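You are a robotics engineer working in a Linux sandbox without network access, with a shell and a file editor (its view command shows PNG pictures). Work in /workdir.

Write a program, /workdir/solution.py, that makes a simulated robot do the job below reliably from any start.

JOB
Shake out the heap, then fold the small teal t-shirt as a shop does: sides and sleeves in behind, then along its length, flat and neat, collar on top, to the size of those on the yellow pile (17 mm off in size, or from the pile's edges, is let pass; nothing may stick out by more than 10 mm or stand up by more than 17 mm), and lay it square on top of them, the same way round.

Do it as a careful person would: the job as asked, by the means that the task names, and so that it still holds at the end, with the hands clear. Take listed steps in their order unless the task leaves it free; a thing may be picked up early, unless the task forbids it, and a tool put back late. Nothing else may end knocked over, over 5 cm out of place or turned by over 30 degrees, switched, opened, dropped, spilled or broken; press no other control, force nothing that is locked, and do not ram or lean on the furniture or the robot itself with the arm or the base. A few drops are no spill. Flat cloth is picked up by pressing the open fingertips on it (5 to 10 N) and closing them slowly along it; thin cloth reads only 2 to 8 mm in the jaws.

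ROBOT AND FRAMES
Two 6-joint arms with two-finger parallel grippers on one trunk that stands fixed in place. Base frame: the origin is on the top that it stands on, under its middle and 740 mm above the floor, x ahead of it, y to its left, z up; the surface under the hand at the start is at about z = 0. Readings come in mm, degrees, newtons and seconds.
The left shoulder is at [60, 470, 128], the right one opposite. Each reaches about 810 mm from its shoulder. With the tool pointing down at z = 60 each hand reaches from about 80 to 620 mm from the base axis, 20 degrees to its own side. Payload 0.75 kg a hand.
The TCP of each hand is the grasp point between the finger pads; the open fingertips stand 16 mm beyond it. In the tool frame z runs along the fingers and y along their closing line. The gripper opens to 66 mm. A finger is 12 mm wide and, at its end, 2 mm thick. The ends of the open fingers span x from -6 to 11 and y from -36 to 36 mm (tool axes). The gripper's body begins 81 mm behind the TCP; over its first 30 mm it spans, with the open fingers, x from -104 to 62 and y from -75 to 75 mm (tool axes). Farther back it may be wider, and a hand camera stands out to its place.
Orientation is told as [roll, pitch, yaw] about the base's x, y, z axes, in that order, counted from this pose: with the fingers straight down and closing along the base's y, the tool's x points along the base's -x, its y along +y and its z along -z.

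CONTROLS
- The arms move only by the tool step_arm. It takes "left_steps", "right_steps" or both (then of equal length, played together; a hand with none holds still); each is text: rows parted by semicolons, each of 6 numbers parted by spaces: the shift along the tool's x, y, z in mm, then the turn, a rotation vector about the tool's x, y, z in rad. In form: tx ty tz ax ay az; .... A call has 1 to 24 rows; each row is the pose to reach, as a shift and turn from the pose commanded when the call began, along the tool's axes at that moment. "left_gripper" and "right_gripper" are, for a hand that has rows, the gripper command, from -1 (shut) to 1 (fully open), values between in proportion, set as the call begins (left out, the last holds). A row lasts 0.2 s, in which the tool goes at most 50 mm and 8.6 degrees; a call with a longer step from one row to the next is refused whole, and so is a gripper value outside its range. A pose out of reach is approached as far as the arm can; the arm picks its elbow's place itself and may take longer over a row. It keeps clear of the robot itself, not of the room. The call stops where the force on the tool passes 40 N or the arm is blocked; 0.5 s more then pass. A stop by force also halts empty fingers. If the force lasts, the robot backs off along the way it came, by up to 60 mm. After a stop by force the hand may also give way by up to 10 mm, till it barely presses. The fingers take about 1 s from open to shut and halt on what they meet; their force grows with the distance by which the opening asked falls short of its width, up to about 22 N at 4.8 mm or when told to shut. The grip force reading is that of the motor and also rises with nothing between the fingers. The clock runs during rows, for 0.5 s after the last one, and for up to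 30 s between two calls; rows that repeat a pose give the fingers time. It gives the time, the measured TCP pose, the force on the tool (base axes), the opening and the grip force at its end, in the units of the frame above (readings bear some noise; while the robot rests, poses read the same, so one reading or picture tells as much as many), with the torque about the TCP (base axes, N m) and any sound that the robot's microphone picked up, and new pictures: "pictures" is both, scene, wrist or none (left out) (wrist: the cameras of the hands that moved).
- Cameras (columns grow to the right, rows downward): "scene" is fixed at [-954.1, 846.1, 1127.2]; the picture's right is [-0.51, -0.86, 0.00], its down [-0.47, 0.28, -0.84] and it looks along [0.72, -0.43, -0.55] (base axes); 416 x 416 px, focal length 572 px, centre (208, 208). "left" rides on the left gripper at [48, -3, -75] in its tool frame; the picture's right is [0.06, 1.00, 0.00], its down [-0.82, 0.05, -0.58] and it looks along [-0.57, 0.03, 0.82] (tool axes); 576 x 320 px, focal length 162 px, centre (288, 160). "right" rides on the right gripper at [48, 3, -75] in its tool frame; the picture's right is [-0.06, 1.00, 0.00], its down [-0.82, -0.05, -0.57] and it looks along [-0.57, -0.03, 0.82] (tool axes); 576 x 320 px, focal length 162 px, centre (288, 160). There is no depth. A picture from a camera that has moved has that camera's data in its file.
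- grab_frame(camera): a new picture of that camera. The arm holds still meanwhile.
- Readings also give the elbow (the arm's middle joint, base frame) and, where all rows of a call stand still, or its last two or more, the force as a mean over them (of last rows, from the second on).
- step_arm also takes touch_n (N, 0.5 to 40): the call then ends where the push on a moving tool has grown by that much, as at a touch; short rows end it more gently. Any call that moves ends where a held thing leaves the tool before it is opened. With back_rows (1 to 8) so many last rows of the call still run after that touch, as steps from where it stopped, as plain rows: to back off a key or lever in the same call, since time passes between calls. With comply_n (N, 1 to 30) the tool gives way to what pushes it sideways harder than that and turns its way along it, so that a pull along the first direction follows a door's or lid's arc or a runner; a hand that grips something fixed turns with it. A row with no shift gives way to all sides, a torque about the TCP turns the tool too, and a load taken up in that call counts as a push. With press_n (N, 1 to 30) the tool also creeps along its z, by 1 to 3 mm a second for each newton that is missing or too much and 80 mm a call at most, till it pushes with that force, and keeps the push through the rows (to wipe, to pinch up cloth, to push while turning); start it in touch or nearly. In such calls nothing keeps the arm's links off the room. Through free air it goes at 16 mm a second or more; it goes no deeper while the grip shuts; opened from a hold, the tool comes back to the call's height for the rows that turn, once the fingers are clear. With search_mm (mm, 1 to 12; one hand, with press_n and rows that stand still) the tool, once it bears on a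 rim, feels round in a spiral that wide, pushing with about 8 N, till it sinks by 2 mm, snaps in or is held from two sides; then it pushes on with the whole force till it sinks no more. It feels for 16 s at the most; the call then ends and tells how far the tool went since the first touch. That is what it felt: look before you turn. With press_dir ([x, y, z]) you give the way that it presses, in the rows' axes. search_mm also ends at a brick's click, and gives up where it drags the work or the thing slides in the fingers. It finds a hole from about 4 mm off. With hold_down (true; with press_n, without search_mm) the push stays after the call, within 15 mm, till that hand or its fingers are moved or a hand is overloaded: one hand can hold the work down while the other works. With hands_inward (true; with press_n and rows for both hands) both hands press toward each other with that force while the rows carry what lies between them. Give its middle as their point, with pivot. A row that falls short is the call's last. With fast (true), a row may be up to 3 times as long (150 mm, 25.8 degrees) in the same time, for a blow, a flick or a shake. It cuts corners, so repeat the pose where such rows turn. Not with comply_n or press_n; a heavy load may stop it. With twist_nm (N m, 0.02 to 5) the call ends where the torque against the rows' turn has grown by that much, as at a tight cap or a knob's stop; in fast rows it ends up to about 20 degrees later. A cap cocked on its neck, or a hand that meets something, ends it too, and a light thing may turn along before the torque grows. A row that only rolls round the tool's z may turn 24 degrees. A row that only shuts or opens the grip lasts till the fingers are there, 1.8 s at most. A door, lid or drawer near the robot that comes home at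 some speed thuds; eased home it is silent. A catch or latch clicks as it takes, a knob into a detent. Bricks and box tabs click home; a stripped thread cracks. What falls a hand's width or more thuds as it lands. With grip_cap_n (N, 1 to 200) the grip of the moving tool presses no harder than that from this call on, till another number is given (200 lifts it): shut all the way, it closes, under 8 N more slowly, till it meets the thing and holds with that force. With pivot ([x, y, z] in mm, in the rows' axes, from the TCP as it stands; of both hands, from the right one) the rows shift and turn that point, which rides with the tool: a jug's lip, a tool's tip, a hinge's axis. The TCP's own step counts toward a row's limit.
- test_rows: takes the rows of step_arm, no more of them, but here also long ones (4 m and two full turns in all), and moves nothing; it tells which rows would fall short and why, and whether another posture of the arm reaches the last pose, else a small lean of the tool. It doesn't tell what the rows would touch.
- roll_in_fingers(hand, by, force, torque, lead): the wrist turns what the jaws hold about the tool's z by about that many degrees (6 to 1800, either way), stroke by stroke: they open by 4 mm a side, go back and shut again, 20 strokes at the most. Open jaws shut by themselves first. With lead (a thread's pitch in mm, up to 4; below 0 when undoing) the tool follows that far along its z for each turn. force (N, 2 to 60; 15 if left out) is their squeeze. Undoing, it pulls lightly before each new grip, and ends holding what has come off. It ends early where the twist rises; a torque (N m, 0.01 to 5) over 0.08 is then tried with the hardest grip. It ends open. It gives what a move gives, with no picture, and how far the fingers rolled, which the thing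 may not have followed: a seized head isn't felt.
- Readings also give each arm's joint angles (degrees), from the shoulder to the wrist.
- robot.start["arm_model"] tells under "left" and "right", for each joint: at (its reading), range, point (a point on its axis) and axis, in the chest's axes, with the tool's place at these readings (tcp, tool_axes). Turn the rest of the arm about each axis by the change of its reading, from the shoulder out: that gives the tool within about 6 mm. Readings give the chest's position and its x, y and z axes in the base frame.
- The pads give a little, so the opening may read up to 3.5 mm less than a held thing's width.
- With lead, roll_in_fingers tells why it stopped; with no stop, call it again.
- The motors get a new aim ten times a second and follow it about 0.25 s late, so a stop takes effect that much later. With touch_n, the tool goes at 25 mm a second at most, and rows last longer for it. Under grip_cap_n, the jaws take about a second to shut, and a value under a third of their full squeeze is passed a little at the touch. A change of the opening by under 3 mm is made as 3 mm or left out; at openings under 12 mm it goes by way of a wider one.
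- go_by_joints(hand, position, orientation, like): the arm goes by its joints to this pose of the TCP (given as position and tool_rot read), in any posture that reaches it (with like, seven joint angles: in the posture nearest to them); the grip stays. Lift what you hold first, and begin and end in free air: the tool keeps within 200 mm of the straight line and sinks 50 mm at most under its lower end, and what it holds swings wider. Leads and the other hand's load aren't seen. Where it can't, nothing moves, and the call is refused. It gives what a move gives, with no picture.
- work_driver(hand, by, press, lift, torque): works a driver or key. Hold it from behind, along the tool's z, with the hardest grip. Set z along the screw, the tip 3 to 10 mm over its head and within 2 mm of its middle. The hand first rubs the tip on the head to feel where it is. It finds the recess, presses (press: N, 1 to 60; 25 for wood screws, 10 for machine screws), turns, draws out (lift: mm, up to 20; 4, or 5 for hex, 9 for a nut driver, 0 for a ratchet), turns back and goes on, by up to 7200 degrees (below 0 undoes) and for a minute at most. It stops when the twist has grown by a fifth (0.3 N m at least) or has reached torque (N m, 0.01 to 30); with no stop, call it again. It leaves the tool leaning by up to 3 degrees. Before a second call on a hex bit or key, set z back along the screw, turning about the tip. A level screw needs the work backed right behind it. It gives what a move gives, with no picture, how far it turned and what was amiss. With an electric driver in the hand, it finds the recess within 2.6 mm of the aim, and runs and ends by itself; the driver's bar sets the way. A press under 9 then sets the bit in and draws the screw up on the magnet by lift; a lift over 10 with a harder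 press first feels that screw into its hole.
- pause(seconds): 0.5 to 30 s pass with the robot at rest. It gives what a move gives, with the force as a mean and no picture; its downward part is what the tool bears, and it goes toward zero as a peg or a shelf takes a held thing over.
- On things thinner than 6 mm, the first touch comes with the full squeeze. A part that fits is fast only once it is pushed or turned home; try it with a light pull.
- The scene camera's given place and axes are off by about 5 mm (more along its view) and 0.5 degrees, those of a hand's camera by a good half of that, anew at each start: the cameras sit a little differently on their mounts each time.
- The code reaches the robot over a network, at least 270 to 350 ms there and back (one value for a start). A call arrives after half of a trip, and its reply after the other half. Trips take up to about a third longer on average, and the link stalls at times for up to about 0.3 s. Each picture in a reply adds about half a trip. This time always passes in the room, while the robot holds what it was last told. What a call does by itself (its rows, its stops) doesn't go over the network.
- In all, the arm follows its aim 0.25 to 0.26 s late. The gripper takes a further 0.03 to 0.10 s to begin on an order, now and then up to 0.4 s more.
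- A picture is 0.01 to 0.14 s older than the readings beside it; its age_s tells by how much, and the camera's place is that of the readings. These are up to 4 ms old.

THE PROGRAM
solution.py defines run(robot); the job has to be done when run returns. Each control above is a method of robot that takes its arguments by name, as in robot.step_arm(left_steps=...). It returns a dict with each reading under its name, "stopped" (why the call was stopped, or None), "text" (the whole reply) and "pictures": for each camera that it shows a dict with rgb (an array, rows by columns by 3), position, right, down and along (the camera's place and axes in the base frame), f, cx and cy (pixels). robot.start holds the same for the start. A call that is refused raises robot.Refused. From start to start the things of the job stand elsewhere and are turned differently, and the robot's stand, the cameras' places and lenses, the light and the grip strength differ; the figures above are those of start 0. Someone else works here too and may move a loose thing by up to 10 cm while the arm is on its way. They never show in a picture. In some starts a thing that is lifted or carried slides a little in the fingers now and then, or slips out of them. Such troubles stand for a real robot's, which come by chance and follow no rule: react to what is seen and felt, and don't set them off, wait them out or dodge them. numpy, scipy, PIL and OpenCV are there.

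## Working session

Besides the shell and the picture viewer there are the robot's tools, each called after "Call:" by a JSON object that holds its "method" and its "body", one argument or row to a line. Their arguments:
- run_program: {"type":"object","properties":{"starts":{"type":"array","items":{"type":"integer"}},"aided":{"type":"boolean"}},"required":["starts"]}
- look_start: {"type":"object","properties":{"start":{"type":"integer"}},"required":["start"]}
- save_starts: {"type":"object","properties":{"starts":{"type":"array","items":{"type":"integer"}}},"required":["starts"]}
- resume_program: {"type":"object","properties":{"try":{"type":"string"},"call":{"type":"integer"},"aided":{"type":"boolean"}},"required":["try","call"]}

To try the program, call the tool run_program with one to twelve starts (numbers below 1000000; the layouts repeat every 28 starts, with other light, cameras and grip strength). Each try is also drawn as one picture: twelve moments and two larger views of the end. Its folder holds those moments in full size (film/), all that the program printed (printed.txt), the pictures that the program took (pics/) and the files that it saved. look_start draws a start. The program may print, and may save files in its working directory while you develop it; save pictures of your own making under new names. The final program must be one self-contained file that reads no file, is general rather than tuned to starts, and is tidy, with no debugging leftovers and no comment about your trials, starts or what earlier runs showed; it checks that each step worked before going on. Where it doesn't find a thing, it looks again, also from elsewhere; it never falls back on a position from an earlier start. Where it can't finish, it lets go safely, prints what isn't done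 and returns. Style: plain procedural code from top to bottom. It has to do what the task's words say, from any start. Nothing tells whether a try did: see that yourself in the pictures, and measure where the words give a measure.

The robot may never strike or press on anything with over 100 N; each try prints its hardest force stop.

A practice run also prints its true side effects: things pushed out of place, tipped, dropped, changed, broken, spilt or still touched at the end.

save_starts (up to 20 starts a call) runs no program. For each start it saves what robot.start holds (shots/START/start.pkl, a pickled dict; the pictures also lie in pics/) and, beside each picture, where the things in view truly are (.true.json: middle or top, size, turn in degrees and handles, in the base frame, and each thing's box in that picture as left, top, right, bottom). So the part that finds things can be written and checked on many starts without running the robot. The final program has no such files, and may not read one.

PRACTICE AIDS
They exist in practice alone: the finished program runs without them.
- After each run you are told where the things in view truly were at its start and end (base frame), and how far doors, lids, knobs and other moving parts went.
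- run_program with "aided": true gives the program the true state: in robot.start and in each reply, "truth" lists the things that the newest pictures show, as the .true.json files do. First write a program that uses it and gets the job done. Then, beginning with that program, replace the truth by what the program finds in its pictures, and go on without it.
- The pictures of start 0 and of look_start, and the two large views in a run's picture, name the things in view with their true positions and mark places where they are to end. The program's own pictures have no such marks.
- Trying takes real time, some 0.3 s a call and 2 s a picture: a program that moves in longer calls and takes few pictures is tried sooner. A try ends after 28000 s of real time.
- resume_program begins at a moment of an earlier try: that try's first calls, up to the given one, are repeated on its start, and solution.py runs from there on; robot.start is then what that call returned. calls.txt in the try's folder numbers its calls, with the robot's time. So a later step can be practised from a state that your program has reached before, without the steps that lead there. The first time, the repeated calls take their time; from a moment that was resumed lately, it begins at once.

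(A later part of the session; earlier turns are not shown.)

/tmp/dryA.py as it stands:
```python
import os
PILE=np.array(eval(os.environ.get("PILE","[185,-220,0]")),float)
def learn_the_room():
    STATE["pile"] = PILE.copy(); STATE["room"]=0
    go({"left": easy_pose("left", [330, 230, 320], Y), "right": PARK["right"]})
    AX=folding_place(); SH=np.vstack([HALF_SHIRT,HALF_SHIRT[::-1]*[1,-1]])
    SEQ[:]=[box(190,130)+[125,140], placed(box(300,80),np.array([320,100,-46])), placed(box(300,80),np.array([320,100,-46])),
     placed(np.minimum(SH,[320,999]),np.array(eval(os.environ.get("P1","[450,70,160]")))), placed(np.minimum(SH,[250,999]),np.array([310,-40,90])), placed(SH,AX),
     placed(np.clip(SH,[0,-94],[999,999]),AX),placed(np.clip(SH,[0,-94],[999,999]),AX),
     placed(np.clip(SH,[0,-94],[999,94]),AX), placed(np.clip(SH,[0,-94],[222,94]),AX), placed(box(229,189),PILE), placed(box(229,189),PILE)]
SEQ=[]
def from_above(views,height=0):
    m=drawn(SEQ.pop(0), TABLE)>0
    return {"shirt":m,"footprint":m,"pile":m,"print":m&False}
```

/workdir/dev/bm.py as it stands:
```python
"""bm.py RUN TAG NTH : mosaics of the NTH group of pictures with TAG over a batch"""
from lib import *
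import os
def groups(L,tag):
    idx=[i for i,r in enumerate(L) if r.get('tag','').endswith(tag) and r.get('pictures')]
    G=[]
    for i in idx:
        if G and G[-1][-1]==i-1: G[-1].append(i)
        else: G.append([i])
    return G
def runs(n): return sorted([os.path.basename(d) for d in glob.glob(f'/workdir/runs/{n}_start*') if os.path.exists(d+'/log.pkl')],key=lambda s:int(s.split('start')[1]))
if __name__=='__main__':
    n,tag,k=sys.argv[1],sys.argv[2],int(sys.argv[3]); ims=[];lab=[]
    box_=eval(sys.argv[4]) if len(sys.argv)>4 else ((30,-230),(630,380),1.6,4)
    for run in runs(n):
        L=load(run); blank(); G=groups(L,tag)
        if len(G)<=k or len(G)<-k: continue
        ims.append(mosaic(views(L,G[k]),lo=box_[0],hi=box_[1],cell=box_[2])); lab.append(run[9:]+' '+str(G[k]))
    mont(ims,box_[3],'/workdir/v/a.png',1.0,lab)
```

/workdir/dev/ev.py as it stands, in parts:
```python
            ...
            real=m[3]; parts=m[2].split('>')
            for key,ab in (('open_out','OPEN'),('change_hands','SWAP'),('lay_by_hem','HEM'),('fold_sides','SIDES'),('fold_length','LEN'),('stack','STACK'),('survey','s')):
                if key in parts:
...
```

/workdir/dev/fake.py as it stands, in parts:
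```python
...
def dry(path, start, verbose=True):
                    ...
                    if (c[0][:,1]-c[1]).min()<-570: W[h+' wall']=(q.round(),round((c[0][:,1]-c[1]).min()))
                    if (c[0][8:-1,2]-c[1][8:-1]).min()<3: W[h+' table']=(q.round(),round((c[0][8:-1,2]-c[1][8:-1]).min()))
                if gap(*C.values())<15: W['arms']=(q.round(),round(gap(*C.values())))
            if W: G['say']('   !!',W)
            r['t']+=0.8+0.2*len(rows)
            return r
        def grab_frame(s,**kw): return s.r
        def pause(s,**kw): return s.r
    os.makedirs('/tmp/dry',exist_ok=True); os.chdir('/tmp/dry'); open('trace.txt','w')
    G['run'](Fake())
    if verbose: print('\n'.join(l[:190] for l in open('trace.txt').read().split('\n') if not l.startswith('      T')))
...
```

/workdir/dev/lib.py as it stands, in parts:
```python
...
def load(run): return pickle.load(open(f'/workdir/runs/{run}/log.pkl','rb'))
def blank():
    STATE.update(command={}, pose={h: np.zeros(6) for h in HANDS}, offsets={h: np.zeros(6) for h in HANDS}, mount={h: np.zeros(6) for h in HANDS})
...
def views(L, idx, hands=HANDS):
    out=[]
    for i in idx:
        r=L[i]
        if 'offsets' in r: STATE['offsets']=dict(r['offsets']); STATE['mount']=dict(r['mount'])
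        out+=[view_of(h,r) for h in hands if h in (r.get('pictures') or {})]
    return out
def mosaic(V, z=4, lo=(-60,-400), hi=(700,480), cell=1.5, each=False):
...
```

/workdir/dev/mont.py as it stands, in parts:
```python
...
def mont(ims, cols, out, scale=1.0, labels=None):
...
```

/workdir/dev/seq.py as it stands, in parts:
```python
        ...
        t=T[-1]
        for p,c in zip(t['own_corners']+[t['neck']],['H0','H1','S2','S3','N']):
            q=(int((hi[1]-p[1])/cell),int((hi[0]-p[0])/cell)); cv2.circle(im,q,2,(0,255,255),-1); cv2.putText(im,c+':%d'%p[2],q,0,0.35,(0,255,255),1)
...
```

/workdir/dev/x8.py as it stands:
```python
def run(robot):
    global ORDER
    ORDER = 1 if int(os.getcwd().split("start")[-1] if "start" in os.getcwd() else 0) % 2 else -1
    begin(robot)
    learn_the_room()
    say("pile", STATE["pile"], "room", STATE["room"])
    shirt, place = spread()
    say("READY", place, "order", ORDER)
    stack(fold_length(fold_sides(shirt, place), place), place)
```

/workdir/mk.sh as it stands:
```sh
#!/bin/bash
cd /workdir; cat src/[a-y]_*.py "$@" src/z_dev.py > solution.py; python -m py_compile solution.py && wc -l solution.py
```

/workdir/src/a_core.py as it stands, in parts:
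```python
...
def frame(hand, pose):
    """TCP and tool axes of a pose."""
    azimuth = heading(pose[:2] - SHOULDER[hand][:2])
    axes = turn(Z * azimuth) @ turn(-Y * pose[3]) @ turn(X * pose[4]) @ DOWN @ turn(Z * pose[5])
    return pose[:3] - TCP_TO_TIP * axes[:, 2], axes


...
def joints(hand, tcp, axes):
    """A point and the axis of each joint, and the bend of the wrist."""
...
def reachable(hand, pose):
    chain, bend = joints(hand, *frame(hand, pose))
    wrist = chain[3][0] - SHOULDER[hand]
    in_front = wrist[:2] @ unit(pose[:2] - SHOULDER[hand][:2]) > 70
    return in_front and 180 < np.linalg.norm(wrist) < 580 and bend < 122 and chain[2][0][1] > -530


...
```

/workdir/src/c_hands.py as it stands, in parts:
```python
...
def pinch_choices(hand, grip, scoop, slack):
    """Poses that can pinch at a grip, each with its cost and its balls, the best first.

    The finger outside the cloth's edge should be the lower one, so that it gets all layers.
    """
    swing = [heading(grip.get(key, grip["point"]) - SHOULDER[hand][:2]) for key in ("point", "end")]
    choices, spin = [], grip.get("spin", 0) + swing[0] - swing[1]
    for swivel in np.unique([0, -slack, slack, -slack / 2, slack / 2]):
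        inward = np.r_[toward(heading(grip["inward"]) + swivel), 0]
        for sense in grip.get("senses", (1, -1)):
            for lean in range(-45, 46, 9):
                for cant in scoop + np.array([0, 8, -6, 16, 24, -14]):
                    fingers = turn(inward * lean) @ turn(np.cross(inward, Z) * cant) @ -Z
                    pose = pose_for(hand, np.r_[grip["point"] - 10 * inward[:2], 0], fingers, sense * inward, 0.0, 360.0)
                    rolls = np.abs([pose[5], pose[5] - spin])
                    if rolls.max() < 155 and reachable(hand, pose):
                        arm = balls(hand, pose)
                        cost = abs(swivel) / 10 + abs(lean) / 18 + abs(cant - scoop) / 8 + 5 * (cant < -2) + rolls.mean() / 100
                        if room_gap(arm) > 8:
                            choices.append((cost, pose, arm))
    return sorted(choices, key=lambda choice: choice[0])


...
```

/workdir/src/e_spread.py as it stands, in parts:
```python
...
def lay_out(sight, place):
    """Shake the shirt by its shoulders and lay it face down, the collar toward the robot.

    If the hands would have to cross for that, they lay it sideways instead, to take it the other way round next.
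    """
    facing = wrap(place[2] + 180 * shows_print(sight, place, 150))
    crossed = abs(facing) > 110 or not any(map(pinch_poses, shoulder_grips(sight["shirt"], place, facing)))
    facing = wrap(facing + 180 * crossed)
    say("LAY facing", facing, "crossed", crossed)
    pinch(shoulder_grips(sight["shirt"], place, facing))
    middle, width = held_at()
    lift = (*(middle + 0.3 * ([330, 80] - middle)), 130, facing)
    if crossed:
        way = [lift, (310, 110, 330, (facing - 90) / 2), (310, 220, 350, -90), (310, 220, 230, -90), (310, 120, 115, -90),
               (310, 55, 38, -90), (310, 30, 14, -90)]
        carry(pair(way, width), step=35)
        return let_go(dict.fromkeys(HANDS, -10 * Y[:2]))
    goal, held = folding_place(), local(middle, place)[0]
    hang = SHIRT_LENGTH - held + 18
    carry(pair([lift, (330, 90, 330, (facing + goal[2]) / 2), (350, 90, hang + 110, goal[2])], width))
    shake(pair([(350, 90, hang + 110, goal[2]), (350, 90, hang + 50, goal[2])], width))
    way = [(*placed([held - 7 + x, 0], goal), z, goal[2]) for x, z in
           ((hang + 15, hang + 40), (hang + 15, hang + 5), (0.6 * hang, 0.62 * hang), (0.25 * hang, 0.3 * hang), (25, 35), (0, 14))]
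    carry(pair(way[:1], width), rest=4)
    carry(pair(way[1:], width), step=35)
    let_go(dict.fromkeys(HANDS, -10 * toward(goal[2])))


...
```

```bash
cd /workdir && python - <<'E'
p='/workdir/src/c_hands.py'; s=open(p).read()
s=s.replace("if rolls.max() < 155 and reachable(hand, pose):","if rolls.max() < 155 and reachable(hand, pose) and joints(hand, *frame(hand, pose))[1] > 24:")
open(p,'w').write(s)
E
./mk.sh dev/x8.py /tmp/dryA.py; sed -i "s#os.makedirs('/tmp/dry',exist_ok=True); os.chdir('/tmp/dry'); open('trace.txt','w')#d='/tmp/dry/%d'%os.getpid(); os.makedirs(d,exist_ok=True); os.chdir(d); open('trace.txt','w')#" dev/fake.py
cat > dev/dryall.sh <<'E'
cd /workdir
python -c "
import numpy as np
for p in np.load('dev/piles.npy').round().astype(int).tolist(): print(str(p).replace(' ',''))" | OMP_NUM_THREADS=1 xargs -P 8 -I{} sh -c 'PILE={} python dev/fake.py 015_start1 0 > "/tmp/dry/o_{}.txt" 2>&1'
for f in /tmp/dry/o_*.txt; do echo "$(basename "$f") $(grep READY "$f") $(grep -A1 -h '!!' "$f" | grep -v '^--' | cut -c1-110 | sed 's/array//;s/  */ /g' | tr '\n' ' ' | cut -c1-${1:-330}) $(grep -h 'Error\|Unfinished\|Setback' "$f" | tail -1)"; done
E
nproc; time bash dev/dryall.sh; grep "stack>pinch" /tmp/dry/o_\[185*.txt | tail -1
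```

```text
1161 solution.py
2
o_[115,-235,5].txt READY [144.7, 139.5, -19.9] order -1  !! {'right wall': (([ 29., -307., 294.]), -572)} [131] dry>stack t=309.2 real=54 l:[-5, -167, 272, 43, 7, -8] F[-1, 0, 0] o3.0 g0 r:[8, -324, 271, -21, 0, 14]   !! {'right wall': (([ 64., -313., 220.]), -571)} [132] dry>stack t=313.6 real=54 l:[188, -150, 75, 40, -4, 5] F[-1, 0, 0] o3.0 g0 r:[201, -307, 75, 0, 0, -46]   !! {'ri 
o_[128,-250,-9].txt READY [144.7, 139.5, -19.9] order -1  !! {'right wall': (([ 53., -294., 302.]), -573)} [131] dry>stack t=309.0 real=56 l:[28, -155, 272, 40, -13, 5] F[-1, 0, 0] o3.0 g0 r:[3, -310, 271, -20, 3, 27]  !! {'right wall': (([ 140., -332., 149.]), -572)} [132] dry>stack t=313.4 real=57 l:[219, -185, 75, 33, -14, 19] F[-1, 0, 0] o3.0 g0 r:[194, -340, 75, 6, 19, -3  !! {'r 
o_[130,-244,-5].txt READY [144.7, 139.5, -19.9] order -1  !! {'right wall': (([ 80., -313., 209.]), -573)} [132] dry>stack t=313.0 real=57 l:[216, -173, 75, 39, -12, 14] F[-1, 0, 0] o3.0 g0 r:[202, -329, 75, 0, 0, -40  !! {'right wall': (([ 89., -284., 290.]), -575)} [138] stack>look_at_pile t=326.6 real=58 r:[55, -275, 293, -12, 0, -88] F[0, 0, 0] o66 g0   
o_[138,-239,-8].txt READY [144.7, 139.5, -19.9] order -1  !! {'right wall': (([ 70., -304., 221.]), -570)} [130] dry>stack t=302.6 real=55 l:[228, -172, 75, 38, -14, 18] F[-1, 0, 0] o3.0 g0 r:[205, -328, 75, 0, 0, -38  !! {'right wall': (([ 88., -278., 294.]), -576)} [136] stack>look_at_pile t=315.8 real=56 r:[63, -270, 293, -9, 0, 89] F[0, 0, 0] o66 g0   
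o_[138,-254,-8].txt READY [144.7, 139.5, -19.9] order -1  !! {'right wall': (([ 61., -299., 302.]), -574)} [129] dry>stack t=298.4 real=54 l:[37, -161, 272, 41, -3, 4] F[-1, 0, 0] o3.0 g0 r:[14, -316, 271, -21, -6, 24  !! {'right wall': (([ 84., -320., 209.]), -573)} [130] dry>stack t=302.6 real=54 l:[228, -187, 76, 33, -12, 19] F[-1, 0, 0] o3.0 g0 r:[205, -343, 75, 12, 10, -  !! {'ri 
o_[151,-212,9].txt READY [144.7, 163.5, -19.9] order -1  
o_[151,-231,6].txt READY [144.9, 142.9, -20.0] order -1  !! {'right wall': (([ 103., -309., 220.]), -571)} [130] dry>stack t=302.6 real=63 l:[222, -144, 76, 40, -6, 7] F[-1, 0, 0] o3.0 g0 r:[238, -299, 75, 0, 0, -52]   !! {'right wall': (([ 111., -267., 291.]), -570)} [136] stack>look_at_pile t=316.0 real=64 r:[76, -261, 293, -6, 0, 86] F[0, 0, 0] o66 g0   
o_[151,-251,-19].txt READY [144.7, 139.5, -19.9] order -1  !! {'right wall': (([ 43., -284., 295.]), -574)} [129] dry>stack t=298.4 real=56 l:[69, -140, 272, 38, -16, 15] F[-1, 0, 0] o3.0 g0 r:[18, -289, 271, -13, 2, 3  !! {'right wall': (([ 159., -339., 136.]), -574)} [130] dry>stack t=302.8 real=56 l:[252, -202, 75, 43, -19, 25] F[-1, 0, 0] o3.0 g0 r:[200, -351, 75, 8, 18, -3  !! {'r 
o_[152,-230,-21].txt READY [144.7, 145.5, -19.9] order -1 [99] dry>fold_sides>turn_in>pinch t=227.2 real=38 l:[293, 320, 10, 10, 16, -76] F[-1, 0, 0] o36.0 g0 !!gaps 51 [100] fold_sides>turn_in>pinch t=228.6 real=38 l:[293, 320, 10, 10, 16, -76] F[-1, 0, 0] o36.0 g0 !!gaps 518 - [101] dry>fold_sides>turn_in>pinch t=230.6 real=39 l:[305, 307, 8, 10, 16, -76] F[-1, 0, 0] o3.0 g0   !! {'r 
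o_[152,-234,-13].txt READY [144.7, 139.5, -19.9] order -1  !! {'right wall': (([ 48., -278., 295.]), -572)} [129] dry>stack t=298.0 real=58 l:[60, -132, 272, 37, -15, 11] F[-1, 0, 0] o3.0 g0 r:[23, -285, 271, -13, 1, 2  !! {'right wall': (([ 157., -319., 149.]), -576)} [130] dry>stack t=302.2 real=58 l:[248, -176, 75, 32, -18, 25] F[-1, 0, 0] o3.0 g0 r:[211, -329, 75, 14, 22, -  !! {'r 
o_[158,-223,-14].txt READY [144.7, 151.5, -19.9] order -1  !! {'right wall': (([ 96., -259., 301.]), -571)} [136] stack>look_at_pile t=316.0 real=53 r:[82, -254, 293, -3, 0, 84] F[0, 0, 0] o66 g0   
o_[161,-192,-1].txt READY [144.9, 178.9, -20.0] order -1 [97] dry>fold_sides>turn_in>pinch t=225.2 real=39 l:[296, 353, 34, 24, 40, -61] F[-1, 0, 0] o36.0 g0 !!gaps 51 [98] dry>fold_sides>turn_in>pinch t=226.6 real=40 l:[296, 353, 9, 24, 40, -61] F[-1, 0, 0] o36.0 g0 !!gaps 520 [99] fold_sides>turn_in>pinch t=228.0 real=40 l:[296, 353, 9, 24, 40, -61] F[-1, 0, 0] o36.0 g0 !!gaps 520 - 
o_[167,-223,8].txt READY [144.9, 148.9, -20.0] order -1 [99] dry>fold_sides>turn_in>pinch t=227.2 real=21 l:[295, 322, 10, 10, 16, -75] F[-1, 0, 0] o36.0 g0 !!gaps 51 [100] fold_sides>turn_in>pinch t=228.6 real=21 l:[295, 322, 10, 10, 16, -75] F[-1, 0, 0] o36.0 g0 !!gaps 519 - [101] dry>fold_sides>turn_in>pinch t=230.6 real=21 l:[307, 309, 8, 10, 16, -75] F[-1, 0, 0] o3.0 g0   !! {'r 
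o_[169,-223,-9].txt READY [144.7, 151.5, -19.9] order -1  !! {'right wall': (([ 100., -288., 221.]), -571)} [130] dry>stack t=302.8 real=66 l:[260, -158, 76, 37, -17, 21] F[-1, 0, 0] o3.0 g0 r:[234, -314, 75, 0, 0, -39  !! {'right wall': (([ 119., -263., 294.]), -571)} [136] stack>look_at_pile t=316.0 real=67 r:[93, -254, 293, -3, 0, 81] F[0, 0, 0] o66 g0   
o_[173,-224,-19].txt READY [144.7, 157.5, -19.9] order -1 [98] dry>fold_sides>turn_in>pinch t=226.2 real=42 l:[293, 332, 10, 13, 24, -72] F[-1, 0, 0] o36.0 g0 !!gaps 51 [99] fold_sides>turn_in>pinch t=227.6 real=42 l:[293, 332, 10, 13, 24, -72] F[-1, 0, 0] o36.0 g0 !!gaps 516 -1 [100] dry>fold_sides>turn_in>pinch t=229.6 real=42 l:[306, 319, 8, 13, 24, -72] F[-1, 0, 0] o3.0 g0   !! {'r 
o_[174,-232,-14].txt READY [144.7, 145.5, -19.9] order -1 [99] dry>fold_sides>turn_in>pinch t=227.2 real=33 l:[293, 320, 10, 10, 16, -76] F[-1, 0, 0] o36.0 g0 !!gaps 51 [100] fold_sides>turn_in>pinch t=228.6 real=33 l:[293, 320, 10, 10, 16, -76] F[-1, 0, 0] o36.0 g0 !!gaps 518 - [101] dry>fold_sides>turn_in>pinch t=230.6 real=33 l:[305, 307, 8, 10, 16, -76] F[-1, 0, 0] o3.0 g0   !! {'r 
o_[178,-225,4].txt READY [144.7, 145.5, -19.9] order -1 [99] dry>fold_sides>turn_in>pinch t=227.2 real=21 l:[293, 320, 10, 10, 16, -76] F[-1, 0, 0] o36.0 g0 !!gaps 51 [100] fold_sides>turn_in>pinch t=228.6 real=21 l:[293, 320, 10, 10, 16, -76] F[-1, 0, 0] o36.0 g0 !!gaps 518 - [101] dry>fold_sides>turn_in>pinch t=230.6 real=21 l:[305, 307, 8, 10, 16, -76] F[-1, 0, 0] o3.0 g0   !! {'r 
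o_[180,-235,-5].txt READY [144.7, 139.5, -19.9] order -1  
o_[184,-202,-3].txt READY [144.7, 169.5, -19.9] order -1 [97] dry>fold_sides>turn_in>pinch t=224.8 real=40 l:[294, 345, 34, 18, 32, -67] F[-1, 0, 0] o36.0 g0 !!gaps 50 [98] dry>fold_sides>turn_in>pinch t=226.2 real=40 l:[294, 345, 10, 18, 32, -67] F[-1, 0, 0] o36.0 g0 !!gaps 51 [99] fold_sides>turn_in>pinch t=227.6 real=40 l:[294, 345, 10, 18, 32, -67] F[-1, 0, 0] o36.0 g0 !!gaps 518  
o_[185,-220,1].txt READY [144.7, 151.5, -19.9] order -1  
o_[189,-228,-16].txt READY [144.9, 154.9, -20.0] order -1  
o_[195,-176,1].txt READY [144.7, 193.5, -19.9] order -1 [69] dry>spread>lay_out t=165.8 real=23 l:[271, 335, 17, 0, 0, 77] F[-1, 0, 0] o3.0 g0 r:[151, 5, 17, 0, 0, 9] [70] spread>lay_out>let_go t=167.0 real=23 l:[271, 335, 17, 0, 0, 77] F[-1, 0, 0] o24.0 g0 r:[151, 5, 17, 0, 0 [71] spread>lay_out>let_go t=168.6 real=24 l:[261, 338, 147, 0, 0, 77] F[-1, 0, 0] o24.0 g0 r:[141, 8, 147,  
o_[199,-222,-4].txt READY [144.7, 151.5, -19.9] order -1  
o_[201,-246,-11].txt READY [144.7, 139.5, -19.9] order -1  !! {'right wall': (([ 147., -316., 210.]), -575)} [130] dry>stack t=302.4 real=51 l:[294, -184, 75, 40, -14, 23] F[-1, 0, 0] o3.0 g0 r:[264, -339, 75, 3, 19, -4  
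o_[87,-221,17].txt READY [144.9, 178.9, -20.0] order -1 [97] dry>fold_sides>turn_in>pinch t=225.2 real=36 l:[296, 353, 34, 24, 40, -61] F[-1, 0, 0] o36.0 g0 !!gaps 51 [98] dry>fold_sides>turn_in>pinch t=226.6 real=36 l:[296, 353, 9, 24, 40, -61] F[-1, 0, 0] o36.0 g0 !!gaps 520 [99] fold_sides>turn_in>pinch t=228.0 real=36 l:[296, 353, 9, 24, 40, -61] F[-1, 0, 0] o36.0 g0 !!gaps 520 - 
o_[96,-226,-17].txt READY [144.7, 139.5, -19.9] order -1  !! {'right wall': (([ 41., -258., 309.]), -571)} [131] dry>stack t=309.0 real=74 l:[11, -117, 272, 38, -17, 10] F[-1, 0, 0] o3.0 g0 r:[-36, -267, 271, -4, 9, 4  !! {'right wall': (([ 29., -260., 303.]), -571)} [138] stack>look_at_pile t=327.4 real=75 r:[21, -257, 293, -3, 0, -80] F[0, 0, 0] o66 g0   
o_[99,-222,7].txt READY [144.7, 157.5, -19.9] order -1 [98] dry>fold_sides>turn_in>pinch t=226.2 real=43 l:[293, 332, 10, 13, 24, -72] F[-1, 0, 0] o36.0 g0 !!gaps 51 [99] fold_sides>turn_in>pinch t=227.6 real=43 l:[293, 332, 10, 13, 24, -72] F[-1, 0, 0] o36.0 g0 !!gaps 516 -1 [100] dry>fold_sides>turn_in>pinch t=229.6 real=43 l:[306, 319, 8, 13, 24, -72] F[-1, 0, 0] o3.0 g0   !! {'r 
[126] dry>stack>pinch t=288.8 real=51 l:[214, 210, 8, 35, -16, 40] F[-1, 0, 0] o3.0 g0 r:[161, 63, 8, -4, -20, 11] F[0, 0, 0] o3.0 g0 
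real	3m27.592s
user	6m45.949s
sys	0m4.761s
```

```bash
cd /workdir && ./mk.sh dev/x8.py
cp /tmp/dryA.py dev/dryA.py; sed -i "s/('lay_by_hem','HEM')/('lay_out','LAY')/" dev/ev.py
```

```text
1147 solution.py
```

Call:
{"method": "run_program", "body": {
  "starts": [100,101,102,103,104,105,106,107,108,109,110,111],
  "aided": true
}}

```text
start 100: the program ran to its end; ended at 717 s after 275 calls; force stops 1, the hardest at 40 N; side effects: child shirt is still touched; picture: runs/019_start100/film.png
truly, at the start (base frame, mm): small teal t-shirt middle [170.0, 132.0, 37.0], its own corners (two of the hem, then the upper outer ends) [[163.0, 199.0, 1.0], [172.0, 141.0, 2.0], [63.0, 98.0, 1.0], [244.0, 187.0, 1.0]], the middle of its top edge [147.0, 89.0, 7.0], 18% lying open; washing basket middle [331.0, 469.0, 45.0], turned -170.0 degrees; folded yellow t-shirt middle [115.0, -235.0, 39.0], turned -85.0 degrees; folded yellow t-shirt middle [115.0, -230.0, 18.0], turned -88.0 degrees
truly, at the end (base frame, mm): small teal t-shirt middle [303.0, 94.0, 12.0], its own corners (two of the hem, then the upper outer ends) [[296.0, 200.0, 13.0], [239.0, 65.0, 9.0], [296.0, 142.0, 12.0], [271.0, 70.0, 20.0]], the middle of its top edge [166.0, 132.0, 2.0], 34% lying open; washing basket middle [331.0, 469.0, 45.0], turned -170.0 degrees; folded yellow t-shirt middle [115.0, -230.0, 18.0], turned -88.0 degrees; right ironing board middle [112.0, -233.0, 4.0], turned -87.0 degrees; folded yellow t-shirt middle [115.0, -235.0, 39.0], turned -85.0 degrees
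EXC  in stack
    pinch([end_grips(packet, place, size[1], 180, 30)], width=46, scoop=20)
    ~~~~~^^^^^^^^^^^^^^^^^^^^^^^^^^^^^^^^^^^^^^^^^^^^^^^^^^^^^^^^^^^^^^^^^^
  File "solution.py", line 563, in pinch
    raise Setback("the fingers caught no cloth")
<run_path>.Setback: the fingers caught no cloth

start 101: the program ran to its end; ended at 833 s after 317 calls; force stops 0; side effects: none; picture: runs/019_start101/film.png
truly, at the start (base frame, mm): small teal t-shirt middle [140.0, 198.0, 37.0], its own corners (two of the hem, then the upper outer ends) [[147.0, 131.0, 1.0], [138.0, 189.0, 2.0], [247.0, 232.0, 1.0], [66.0, 143.0, 1.0]], the middle of its top edge [163.0, 241.0, 7.0], 18% lying open; washing basket middle [362.0, 511.0, 45.0], turned 171.0 degrees; folded yellow t-shirt middle [138.0, -254.0, 39.0], turned -98.0 degrees; folded yellow t-shirt middle [136.0, -257.0, 18.0], turned -100.0 degrees; right ironing board middle [135.0, -251.0, 4.0], turned -99.0 degrees
truly, at the end (base frame, mm): small teal t-shirt middle [439.0, 72.0, 11.0], its own corners (two of the hem, then the upper outer ends) [[546.0, 296.0, 16.0], [429.0, 87.0, 4.0], [547.0, -142.0, 6.0], [311.0, 128.0, 12.0]], the middle of its top edge [323.0, -26.0, 2.0], 56% lying open; folded yellow t-shirt middle [138.0, -254.0, 39.0], turned -98.0 degrees; folded yellow t-shirt middle [136.0, -257.0, 18.0], turned -100.0 degrees; right ironing board middle [135.0, -251.0, 4.0], turned -99.0 degrees
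EXC e 1130, in run
    main(Spy(robot))
    ~~~~^^^^^^^^^^^^
  File "solution.py", line 1078, in run
    shirt, place = spread()
                   ~~~~~~^^
  File "solution.py", line 959, in spread
    raise Unfinished("the shirt would not lie flat")
<run_path>.Unfinished: the shirt would not lie flat

start 102: the program ran to its end; ended at 1099 s after 450 calls; force stops 0; side effects: none; picture: runs/019_start102/film.png
truly, at the start (base frame, mm): small teal t-shirt middle [190.0, 198.0, 37.0], its own corners (two of the hem, then the upper outer ends) [[197.0, 131.0, 1.0], [188.0, 189.0, 2.0], [297.0, 232.0, 1.0], [116.0, 143.0, 1.0]], the middle of its top edge [213.0, 241.0, 7.0], 18% lying open; folded yellow t-shirt middle [174.0, -232.0, 39.0], turned -104.0 degrees; folded yellow t-shirt middle [173.0, -230.0, 18.0], turned -107.0 degrees; right ironing board middle [172.0, -228.0, 4.0], turned -106.0 degrees; washing basket middle [416.0, 521.0, 45.0], turned 166.0 degrees
truly, at the end (base frame, mm): small teal t-shirt middle [443.0, 61.0, 7.0], its own corners (two of the hem, then the upper outer ends) [[377.0, -10.0, 19.0], [560.0, -158.0, 2.0], [227.0, -37.0, 13.0], [558.0, 276.0, 22.0]], the middle of its top edge [334.0, 200.0, 2.0], 69% lying open; washing basket middle [416.0, 521.0, 45.0], turned 166.0 degrees; folded yellow t-shirt middle [174.0, -232.0, 39.0], turned -104.0 degrees; folded yellow t-shirt middle [173.0, -230.0, 18.0], turned -107.0 degrees; right ironing board middle [172.0, -228.0, 4.0], turned -106.0 degrees
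EXC e 1130, in run
    main(Spy(robot))
    ~~~~^^^^^^^^^^^^
  File "solution.py", line 1078, in run
    shirt, place = spread()
                   ~~~~~~^^
  File "solution.py", line 959, in spread
    raise Unfinished("the shirt would not lie flat")
<run_path>.Unfinished: the shirt would not lie flat

start 103: the program ran to its end; ended at 726 s after 282 calls; force stops 0; side effects: none; picture: runs/019_start103/film.png
truly, at the start (base frame, mm): small teal t-shirt middle [190.0, 198.0, 37.0], its own corners (two of the hem, then the upper outer ends) [[197.0, 131.0, 1.0], [188.0, 189.0, 2.0], [297.0, 232.0, 1.0], [116.0, 143.0, 1.0]], the middle of its top edge [213.0, 241.0, 7.0], 18% lying open; folded yellow t-shirt middle [201.0, -246.0, 39.0], turned -101.0 degrees; folded yellow t-shirt middle [200.0, -246.0, 18.0], turned -103.0 degrees; right ironing board middle [199.0, -242.0, 4.0], turned -102.0 degrees; washing basket middle [403.0, 508.0, 45.0], turned 163.0 degrees
truly, at the end (base frame, mm): small teal t-shirt middle [336.0, 75.0, 4.0], its own corners (two of the hem, then the upper outer ends) [[559.0, 144.0, 1.0], [496.0, -149.0, 8.0], [167.0, -112.0, 10.0], [317.0, 335.0, 7.0]], the middle of its top edge [151.0, 139.0, 3.0], 98% lying open; folded yellow t-shirt middle [201.0, -246.0, 39.0], turned -101.0 degrees; folded yellow t-shirt middle [200.0, -246.0, 18.0], turned -103.0 degrees; right ironing board middle [199.0, -242.0, 4.0], turned -102.0 degrees; washing basket middle [403.0, 508.0, 45.0], turned 163.0 degrees
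EXC e 1130, in run
    main(Spy(robot))
    ~~~~^^^^^^^^^^^^
  File "solution.py", line 1078, in run
    shirt, place = spread()
                   ~~~~~~^^
  File "solution.py", line 959, in spread
    raise Unfinished("the shirt would not lie flat")
<run_path>.Unfinished: the shirt would not lie flat

start 104: the program ran to its end; ended at 822 s after 331 calls; force stops 0; side effects: none; picture: runs/019_start104/film.png
truly, at the start (base frame, mm): small teal t-shirt middle [190.0, 198.0, 37.0], its own corners (two of the hem, then the upper outer ends) [[197.0, 131.0, 1.0], [188.0, 189.0, 2.0], [297.0, 232.0, 1.0], [116.0, 143.0, 1.0]], the middle of its top edge [213.0, 241.0, 7.0], 18% lying open; washing basket middle [362.0, 499.0, 45.0], turned -171.0 degrees; folded yellow t-shirt middle [195.0, -176.0, 39.0], turned -89.0 degrees; folded yellow t-shirt middle [193.0, -173.0, 18.0], turned -91.0 degrees; right ironing board middle [192.0, -173.0, 4.0], turned -90.0 degrees
truly, at the end (base frame, mm): small teal t-shirt middle [427.0, 83.0, 10.0], its own corners (two of the hem, then the upper outer ends) [[225.0, 239.0, 2.0], [227.0, -57.0, 25.0], [558.0, -125.0, 16.0], [563.0, 288.0, 10.0]], the middle of its top edge [547.0, 82.0, 6.0], 74% lying open; washing basket middle [362.0, 499.0, 45.0], turned -171.0 degrees; folded yellow t-shirt middle [195.0, -176.0, 39.0], turned -89.0 degrees; folded yellow t-shirt middle [193.0, -173.0, 18.0], turned -91.0 degrees; right ironing board middle [192.0, -173.0, 4.0], turned -90.0 degrees
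EXC e 1130, in run
    main(Spy(robot))
    ~~~~^^^^^^^^^^^^
  File "solution.py", line 1078, in run
    shirt, place = spread()
                   ~~~~~~^^
  File "solution.py", line 959, in spread
    raise Unfinished("the shirt would not lie flat")
<run_path>.Unfinished: the shirt would not lie flat

start 105: the program ran to its end; ended at 471 s after 192 calls; force stops 3, the hardest at 51 N; side effects: none; picture: runs/019_start105/film.png
truly, at the start (base frame, mm): small teal t-shirt middle [170.0, 132.0, 37.0], its own corners (two of the hem, then the upper outer ends) [[163.0, 199.0, 1.0], [172.0, 141.0, 2.0], [63.0, 98.0, 1.0], [244.0, 187.0, 1.0]], the middle of its top edge [147.0, 89.0, 7.0], 18% lying open; washing basket middle [325.0, 437.0, 45.0], turned 169.0 degrees; folded yellow t-shirt middle [138.0, -239.0, 39.0], turned -98.0 degrees; folded yellow t-shirt middle [136.0, -242.0, 18.0], turned -100.0 degrees; right ironing board middle [136.0, -236.0, 4.0], turned -99.0 degrees
truly, at the end (base frame, mm): small teal t-shirt middle [476.0, 51.0, 7.0], its own corners (two of the hem, then the upper outer ends) [[278.0, 125.0, 2.0], [480.0, 263.0, 17.0], [366.0, 109.0, 13.0], [460.0, -171.0, 4.0]], the middle of its top edge [500.0, -106.0, 8.0], 58% lying open; washing basket middle [351.0, 430.0, 45.0], turned 169.0 degrees; folded yellow t-shirt middle [138.0, -239.0, 39.0], turned -98.0 degrees; folded yellow t-shirt middle [136.0, -242.0, 18.0], turned -100.0 degrees; right ironing board middle [136.0, -236.0, 4.0], turned -99.0 degrees
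EXC e 1130, in run
    main(Spy(robot))
    ~~~~^^^^^^^^^^^^
  File "solution.py", line 1078, in run
    shirt, place = spread()
                   ~~~~~~^^
  File "solution.py", line 959, in spread
    raise Unfinished("the shirt would not lie flat")
<run_path>.Unfinished: the shirt would not lie flat

start 106: the program ran to its end; ended at 861 s after 338 calls; force stops 0; side effects: none; picture: runs/019_start106/film.png
truly, at the start (base frame, mm): small teal t-shirt middle [220.0, 182.0, 37.0], its own corners (two of the hem, then the upper outer ends) [[213.0, 249.0, 1.0], [222.0, 191.0, 2.0], [113.0, 148.0, 1.0], [294.0, 237.0, 1.0]], the middle of its top edge [197.0, 139.0, 7.0], 18% lying open; folded yellow t-shirt middle [158.0, -223.0, 39.0], turned -104.0 degrees; folded yellow t-shirt middle [156.0, -221.0, 18.0], turned -107.0 degrees; right ironing board middle [156.0, -219.0, 4.0], turned -105.0 degrees; washing basket middle [398.0, 514.0, 45.0], turned 175.0 degrees
truly, at the end (base frame, mm): small teal t-shirt middle [438.0, 80.0, 11.0], its own corners (two of the hem, then the upper outer ends) [[428.0, 17.0, 2.0], [557.0, -101.0, 2.0], [236.0, -34.0, 5.0], [573.0, 298.0, 19.0]], the middle of its top edge [335.0, 205.0, 3.0], 65% lying open; washing basket middle [398.0, 514.0, 45.0], turned 175.0 degrees; folded yellow t-shirt middle [158.0, -223.0, 39.0], turned -104.0 degrees; folded yellow t-shirt middle [156.0, -221.0, 18.0], turned -107.0 degrees; right ironing board middle [156.0, -219.0, 4.0], turned -105.0 degrees
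EXC e 1130, in run
    main(Spy(robot))
    ~~~~^^^^^^^^^^^^
  File "solution.py", line 1078, in run
    shirt, place = spread()
                   ~~~~~~^^
  File "solution.py", line 959, in spread
    raise Unfinished("the shirt would not lie flat")
<run_path>.Unfinished: the shirt would not lie flat

start 107: the program ran to its end; ended at 791 s after 305 calls; force stops 0; side effects: none; picture: runs/019_start107/film.png
truly, at the start (base frame, mm): small teal t-shirt middle [220.0, 182.0, 37.0], its own corners (two of the hem, then the upper outer ends) [[213.0, 249.0, 1.0], [222.0, 191.0, 2.0], [113.0, 148.0, 1.0], [294.0, 237.0, 1.0]], the middle of its top edge [197.0, 139.0, 7.0], 18% lying open; washing basket middle [385.0, 542.0, 45.0], turned 174.0 degrees; folded yellow t-shirt middle [152.0, -230.0, 39.0], turned -111.0 degrees; folded yellow t-shirt middle [150.0, -223.0, 18.0], turned -113.0 degrees; right ironing board middle [151.0, -226.0, 4.0], turned -112.0 degrees
truly, at the end (base frame, mm): small teal t-shirt middle [455.0, 56.0, 7.0], its own corners (two of the hem, then the upper outer ends) [[306.0, 201.0, 2.0], [556.0, 289.0, 16.0], [319.0, 48.0, 11.0], [375.0, -130.0, 6.0]], the middle of its top edge [517.0, -119.0, 24.0], 61% lying open; washing basket middle [385.0, 542.0, 45.0], turned 174.0 degrees; folded yellow t-shirt middle [152.0, -230.0, 39.0], turned -111.0 degrees; folded yellow t-shirt middle [150.0, -223.0, 18.0], turned -113.0 degrees; right ironing board middle [151.0, -226.0, 4.0], turned -112.0 degrees
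EXC e 1130, in run
    main(Spy(robot))
    ~~~~^^^^^^^^^^^^
  File "solution.py", line 1078, in run
    shirt, place = spread()
                   ~~~~~~^^
  File "solution.py", line 959, in spread
    raise Unfinished("the shirt would not lie flat")
<run_path>.Unfinished: the shirt would not lie flat

start 108: the program ran to its end; ended at 507 s after 214 calls; force stops 0; side effects: none; picture: runs/019_start108/film.png
truly, at the start (base frame, mm): small teal t-shirt middle [120.0, 182.0, 37.0], its own corners (two of the hem, then the upper outer ends) [[113.0, 249.0, 1.0], [122.0, 191.0, 2.0], [13.0, 148.0, 1.0], [194.0, 237.0, 1.0]], the middle of its top edge [97.0, 139.0, 7.0], 18% lying open; washing basket middle [321.0, 522.0, 45.0], turned -177.0 degrees
truly, at the end (base frame, mm): small teal t-shirt middle [462.0, 42.0, 10.0], its own corners (two of the hem, then the upper outer ends) [[552.0, 287.0, 3.0], [313.0, 161.0, 12.0], [417.0, -152.0, 12.0], [355.0, 58.0, 6.0]], the middle of its top edge [538.0, -100.0, 1.0], 49% lying open; washing basket middle [321.0, 522.0, 45.0], turned -177.0 degrees; folded yellow t-shirt middle [87.0, -221.0, 39.0], turned -73.0 degrees; folded yellow t-shirt middle [85.0, -213.0, 18.0], turned -76.0 degrees; right ironing board middle [83.0, -219.0, 4.0], turned -74.0 degrees
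EXC e 1130, in run
    main(Spy(robot))
    ~~~~^^^^^^^^^^^^
  File "solution.py", line 1078, in run
    shirt, place = spread()
                   ~~~~~~^^
  File "solution.py", line 959, in spread
    raise Unfinished("the shirt would not lie flat")
<run_path>.Unfinished: the shirt would not lie flat

start 109: the program ran to its end; ended at 1023 s after 401 calls; force stops 0; side effects: none; picture: runs/019_start109/film.png
truly, at the start (base frame, mm): small teal t-shirt middle [220.0, 182.0, 37.0], its own corners (two of the hem, then the upper outer ends) [[213.0, 249.0, 1.0], [222.0, 191.0, 2.0], [113.0, 148.0, 1.0], [294.0, 237.0, 1.0]], the middle of its top edge [197.0, 139.0, 7.0], 18% lying open; washing basket middle [390.0, 495.0, 45.0], turned -162.0 degrees; folded yellow t-shirt middle [178.0, -225.0, 39.0], turned -86.0 degrees; folded yellow t-shirt middle [179.0, -220.0, 18.0], turned -89.0 degrees; right ironing board middle [175.0, -222.0, 4.0], turned -87.0 degrees
truly, at the end (base frame, mm): small teal t-shirt middle [508.0, 117.0, 13.0], its own corners (two of the hem, then the upper outer ends) [[543.0, -126.0, 6.0], [521.0, -5.0, 34.0], [536.0, 174.0, 33.0], [365.0, 93.0, 1.0]], the middle of its top edge [487.0, 301.0, 13.0], 41% lying open; washing basket middle [390.0, 495.0, 45.0], turned -162.0 degrees; folded yellow t-shirt middle [178.0, -225.0, 39.0], turned -86.0 degrees; folded yellow t-shirt middle [179.0, -220.0, 18.0], turned -89.0 degrees; right ironing board middle [175.0, -222.0, 4.0], turned -87.0 degrees
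EXC e 1130, in run
    main(Spy(robot))
    ~~~~^^^^^^^^^^^^
  File "solution.py", line 1078, in run
    shirt, place = spread()
                   ~~~~~~^^
  File "solution.py", line 959, in spread
    raise Unfinished("the shirt would not lie flat")
<run_path>.Unfinished: the shirt would not lie flat

start 110: the program ran to its end; ended at 911 s after 373 calls; force stops 1, the hardest at 40 N; side effects: none; picture: runs/019_start110/film.png
truly, at the start (base frame, mm): small teal t-shirt middle [220.0, 182.0, 37.0], its own corners (two of the hem, then the upper outer ends) [[213.0, 249.0, 1.0], [222.0, 191.0, 2.0], [113.0, 148.0, 1.0], [294.0, 237.0, 1.0]], the middle of its top edge [197.0, 139.0, 7.0], 18% lying open; washing basket middle [351.0, 492.0, 45.0], turned 176.0 degrees; folded yellow t-shirt middle [167.0, -223.0, 39.0], turned -82.0 degrees; folded yellow t-shirt middle [167.0, -215.0, 18.0], turned -85.0 degrees; right ironing board middle [164.0, -221.0, 4.0], turned -83.0 degrees
truly, at the end (base frame, mm): small teal t-shirt middle [501.0, 35.0, 9.0], its own corners (two of the hem, then the upper outer ends) [[287.0, 55.0, 2.0], [470.0, -160.0, 2.0], [553.0, -119.0, 5.0], [544.0, 277.0, 25.0]], the middle of its top edge [448.0, 93.0, 2.0], 56% lying open; washing basket middle [351.0, 492.0, 45.0], turned 176.0 degrees; folded yellow t-shirt middle [167.0, -223.0, 39.0], turned -82.0 degrees; folded yellow t-shirt middle [167.0, -215.0, 18.0], turned -85.0 degrees; right ironing board middle [164.0, -221.0, 4.0], turned -83.0 degrees
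EXC e 1130, in run
    main(Spy(robot))
    ~~~~^^^^^^^^^^^^
  File "solution.py", line 1078, in run
    shirt, place = spread()
                   ~~~~~~^^
  File "solution.py", line 959, in spread
    raise Unfinished("the shirt would not lie flat")
<run_path>.Unfinished: the shirt would not lie flat

start 111: the program ran to its end; ended at 963 s after 376 calls; force stops 0; side effects: none; picture: runs/019_start111/film.png
truly, at the start (base frame, mm): small teal t-shirt middle [190.0, 198.0, 37.0], its own corners (two of the hem, then the upper outer ends) [[197.0, 131.0, 1.0], [188.0, 189.0, 2.0], [297.0, 232.0, 1.0], [116.0, 143.0, 1.0]], the middle of its top edge [213.0, 241.0, 7.0], 18% lying open; washing basket middle [355.0, 542.0, 45.0], turned -179.0 degrees; folded yellow t-shirt middle [151.0, -212.0, 39.0], turned -81.0 degrees; folded yellow t-shirt middle [151.0, -203.0, 18.0], turned -84.0 degrees; right ironing board middle [148.0, -209.0, 4.0], turned -83.0 degrees
truly, at the end (base frame, mm): small teal t-shirt middle [428.0, 48.0, 12.0], its own corners (two of the hem, then the upper outer ends) [[445.0, 0.0, 2.0], [577.0, -117.0, 2.0], [253.0, -4.0, 7.0], [409.0, 95.0, 25.0]], the middle of its top edge [339.0, 200.0, 17.0], 43% lying open; folded yellow t-shirt middle [151.0, -212.0, 39.0], turned -81.0 degrees; folded yellow t-shirt middle [151.0, -203.0, 18.0], turned -84.0 degrees; right ironing board middle [148.0, -209.0, 4.0], turned -83.0 degrees
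EXC e 1130, in run
    main(Spy(robot))
    ~~~~^^^^^^^^^^^^
  File "solution.py", line 1078, in run
    shirt, place = spread()
                   ~~~~~~^^
  File "solution.py", line 959, in spread
    raise Unfinished("the shirt would not lie flat")
<run_path>.Unfinished: the shirt would not lie flat
```

```bash
cd /workdir && python dev/ev.py 019 | sed -E 's/shoulders \[[^]]*\] /sh/g; s/ready\? \[[^]]*\] astray /rd/g; s/LAY facing //g; s/ crossed //g; s/\|LAY@/|L/g; s/\|OPEN@/|O/g; s/gap@[0-9]+ [-0-9 ]+//g' | cut -c1-900
```

```text
start100 3853s sh24 |O11 L491 L480 sh1 rd[175,76,-22] err 115 140 print 5628 -44True |L52 sh8 |O66 L475 L457 sh8 |O108 L469 L485 sh2 rd[215,56,-19] err 99 139 print 5268 -39True |L151 sh7 |O165 L484 L495 sh1 rd[184,72,-24] err 99 127 print 0 -45False |L206 sh1 rd[1,1,0] err 6 16 print 0 READY [146,141,-19] order -1 |SIDES@222 crease [-77,-79,-78,-76,-78,-77,-83,-89,-91,-87] crease [128,191,235,211,153,149,148,146,141,134] crease [91,100,103,105,105,108,129,144,145,153] strip [362,80,-15] [433,215] |LEN@253 |STACK@265 pile [108,-236,4] [211,176] packet [288,105,-13] [270,210] STOP@275:pinch:(left hand): the force on the tool passed its     pinch([end_grips(packet,place,size[1],180,30)],width=46,scoop=20) <run_path>.Setback: the fingers caught no cloth 
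start101 4658s sh15 |O12 L482 L480 sh1 rd[227,116,-28] err 115 127 print 0 -52False |L54 !fingers caught no cloth OOR@64 sh8 |O69 L477 L302 L321 L448 L488 sh1 rd[187,80,-21] err 120 122 print 6020 -45True |L158 sh5 |O171 L493 L468 sh8 |O212 L499 L458 sh1 rd[229,42,-17] err 100 118 print 1168 -38True |L253 sh7 |O266 L474 L491 sh2 rd[193,-179,59] err 99 141 print 0 42False |L307 !fingers caught no cloth <run_path>.Unfinished: the shirt would not lie flat 
start102 6298s sh15 |O11 L499 L440 sh7 |O54 L445 L492 sh3 |O97 L472 L341 L436 L488 sh8 |O171 L519 L452 sh3 |O214 L472 L525 sh5 |O257 L497 L459 sh3 |O299 L512 L439 sh6 |O341 L466 L434 L462 L512 sh7 |O413 L514 L477 <run_path>.Unfinished: the shirt would not lie flat 
start103 4180s sh14 |O11 L496 L440 sh5 |O54 L454 L468 sh6 |O96 L467 L475 sh4 |O138 L489 L484 sh8 |O181 L499 L473 sh1 rd[194,80,-25] err 104 104 print 0 -47False |L223 sh1 rd[3,4,-1] err 36 46 print 0 -22False |L238 sh1 rd[-1,4,-0] err 21 32 print 0 -20False |L254 sh1 rd[-4,4,0] err 24 33 print 0 -20False |L270 <run_path>.Unfinished: the shirt would not lie flat 
start104 4882s sh18 |O11 L484 L447 sh7 |O54 L475 L477 sh0 rd[193,30,-23] err 99 118 print 6964 -44True |L96 sh7 |O110 L498 L458 sh8 |O151 L476 L487 sh8 |O194 L477 L470 sh9 |O237 L492 L489 sh1 rd[185,36,-21] err 99 133 print 6540 -43True |L279 sh8 |O293 L465 L508 <run_path>.Unfinished: the shirt would not lie flat 
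start105 2173s sh31 |O11 L510 !fingers caught no cloth sh5 |O38 STOP@42:pinch:(left hand): the force on the tool passed its L469 !fingers caught no cloth sh5 |O65 L432 !fingers caught no cloth sh7 |O92 OOR@94 l OOR@95 l L518 L470 sh5 |O133 !fingers caught no cloth sh5 |O145 !fingers caught no cloth sh6 |O157 !fingers caught no cloth sh5 |O169 STOP@171:pinch:(left hand): the force on the tool passed its !fingers caught no cloth sh5 |O184 STOP@186:pinch:(left hand): the force on the tool passed its !fingers caught no cloth <run_path>.Unfinished: the shirt would not lie flat 
start106 4894s sh11 |O11 L502 L487 sh3 |O52 L455 L469 sh3 |O94 L509 L484 sh3 |O136 L504 L470 sh7 |O177 L480 L503 sh3 |O218 L528 STOP@239:shake:(left hand): the held thing left the tool; th !cloth slipped from a hand sh6 |O247 L510 L490 sh1 rd[175,81,-19] err 108 152 print 5084 -44True |L288 sh4 |O301 L490 L486 <run_path>.Unfinished: the shirt would not lie flat 
start107 4300s sh15 |O11 L503 L468 sh2 rd[231,-28,-4] err 99 105 print 8232 -26True |L53 sh7 |O67 L491 L493 sh8 |O109 L479 L473 sh1 rd[212,-207,67] err 102 108 print 4748 49True |L152 !cloth slipped from a hand OOR@162 sh4 |O169 L370 L519 L478 sh1 rd[195,61,-23] err 107 125 print 4872 -44True |L227 sh7 |O241 L513 !fingers caught no cloth sh5 |O268 L500 L492 <run_path>.Unfinished: the shirt would not lie flat 
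start108 2278s sh33 |O11 L480 !fingers caught no cloth sh8 |O42 !fingers caught no cloth sh8 |O56 L497 !cloth slipped from a hand sh7 |O89 OOR@95 le !fingers caught no cloth sh6 |O104 L462 !fingers caught no cloth sh5 |O131 L499 L493 sh7 |O176 !fingers caught no cloth sh8 |O190 !fingers caught no cloth sh8 |O204 !fingers caught no cloth <run_path>.Unfinished: the shirt would not lie flat 
start109 6028s sh19 |O11 L473 L460 sh9 |O52 L485 L517 sh2 rd[167,55,-16] err 112 129 print 0 -43False |L93 sh3 |O109 L488 L454 sh8 |O150 L478 L480 sh5 |O191 L496 L339 L381 L467 L485 sh11 |O281 L469 L457 sh4 |O322 L476 L477 sh7 |O363 L479 L466 <run_path>.Unfinished: the shirt would not lie flat 
start110 5388s sh34 |O11 L500 L467 sh8 |O53 L449 L489 sh4 |O95 L491 L489 sh3 |O138 L491 L466 sh8 |O181 L472 L515 sh3 |O222 L493 L475 sh8 |O264 L496 L478 sh1 rd[193,49,-24] err 100 112 print 3652 -45True |L306 STOP@311:pinch:(right hand): the force on the tool passed it sh9 |O320 L399 L494 L455 <run_path>.Unfinished: the shirt would not lie flat 
start111 5545s sh11 |O11 L482 L483 sh8 |O54 L509 L490 sh1 rd[201,-1,-13] err 99 136 print 7316 -32True |L96 sh8 |O109 L467 L476 sh5 |O150 L478 L425 L500 L354 L313 sh8 |O239 L484 L491 sh4 |O281 L507 L466 sh6 |O323 L521 L472 sh1 rd[200,64,-25] err 99 99 print 0 -48False |L366 !fingers caught no cloth OOR@374 <run_path>.Unfinished: the shirt would not lie flat 
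```

```bash
cd /workdir
cd dev && python - <<'E'
from bm import *
import re
ims=[];lab=[]
lo,hi,cell=(130,-230),(640,370),2.4
for run in runs('019')[:6]:
    L=load(run); blank()
    for G in groups(L,'survey'):
        tag=L[G[0]-1].get('tag','')
        if 'open_out>let_go' in tag:
            im=mosaic(views(L,G),lo=lo,hi=hi,cell=cell)
            T=[t for i in G for t in L[i].get('truth') or [] if 'teal' in t['name']]
            t=T[-1]
            for p,c in zip(t['own_corners']+[t['neck']],['H0','H1','S2','S3','N']):
                q=(int((hi[1]-p[1])/cell),int((hi[0]-p[0])/cell)); cv2.circle(im,q,2,(0,255,255),-1); cv2.putText(im,c,q,0,0.35,(0,255,255),1)
            ims.append(im); lab.append(run[9:]+' @'+str(G[0]))
mont(ims[:30],6,'/workdir/v/a.png',1.0,lab); print(len(ims))
E
```

```text
29
```

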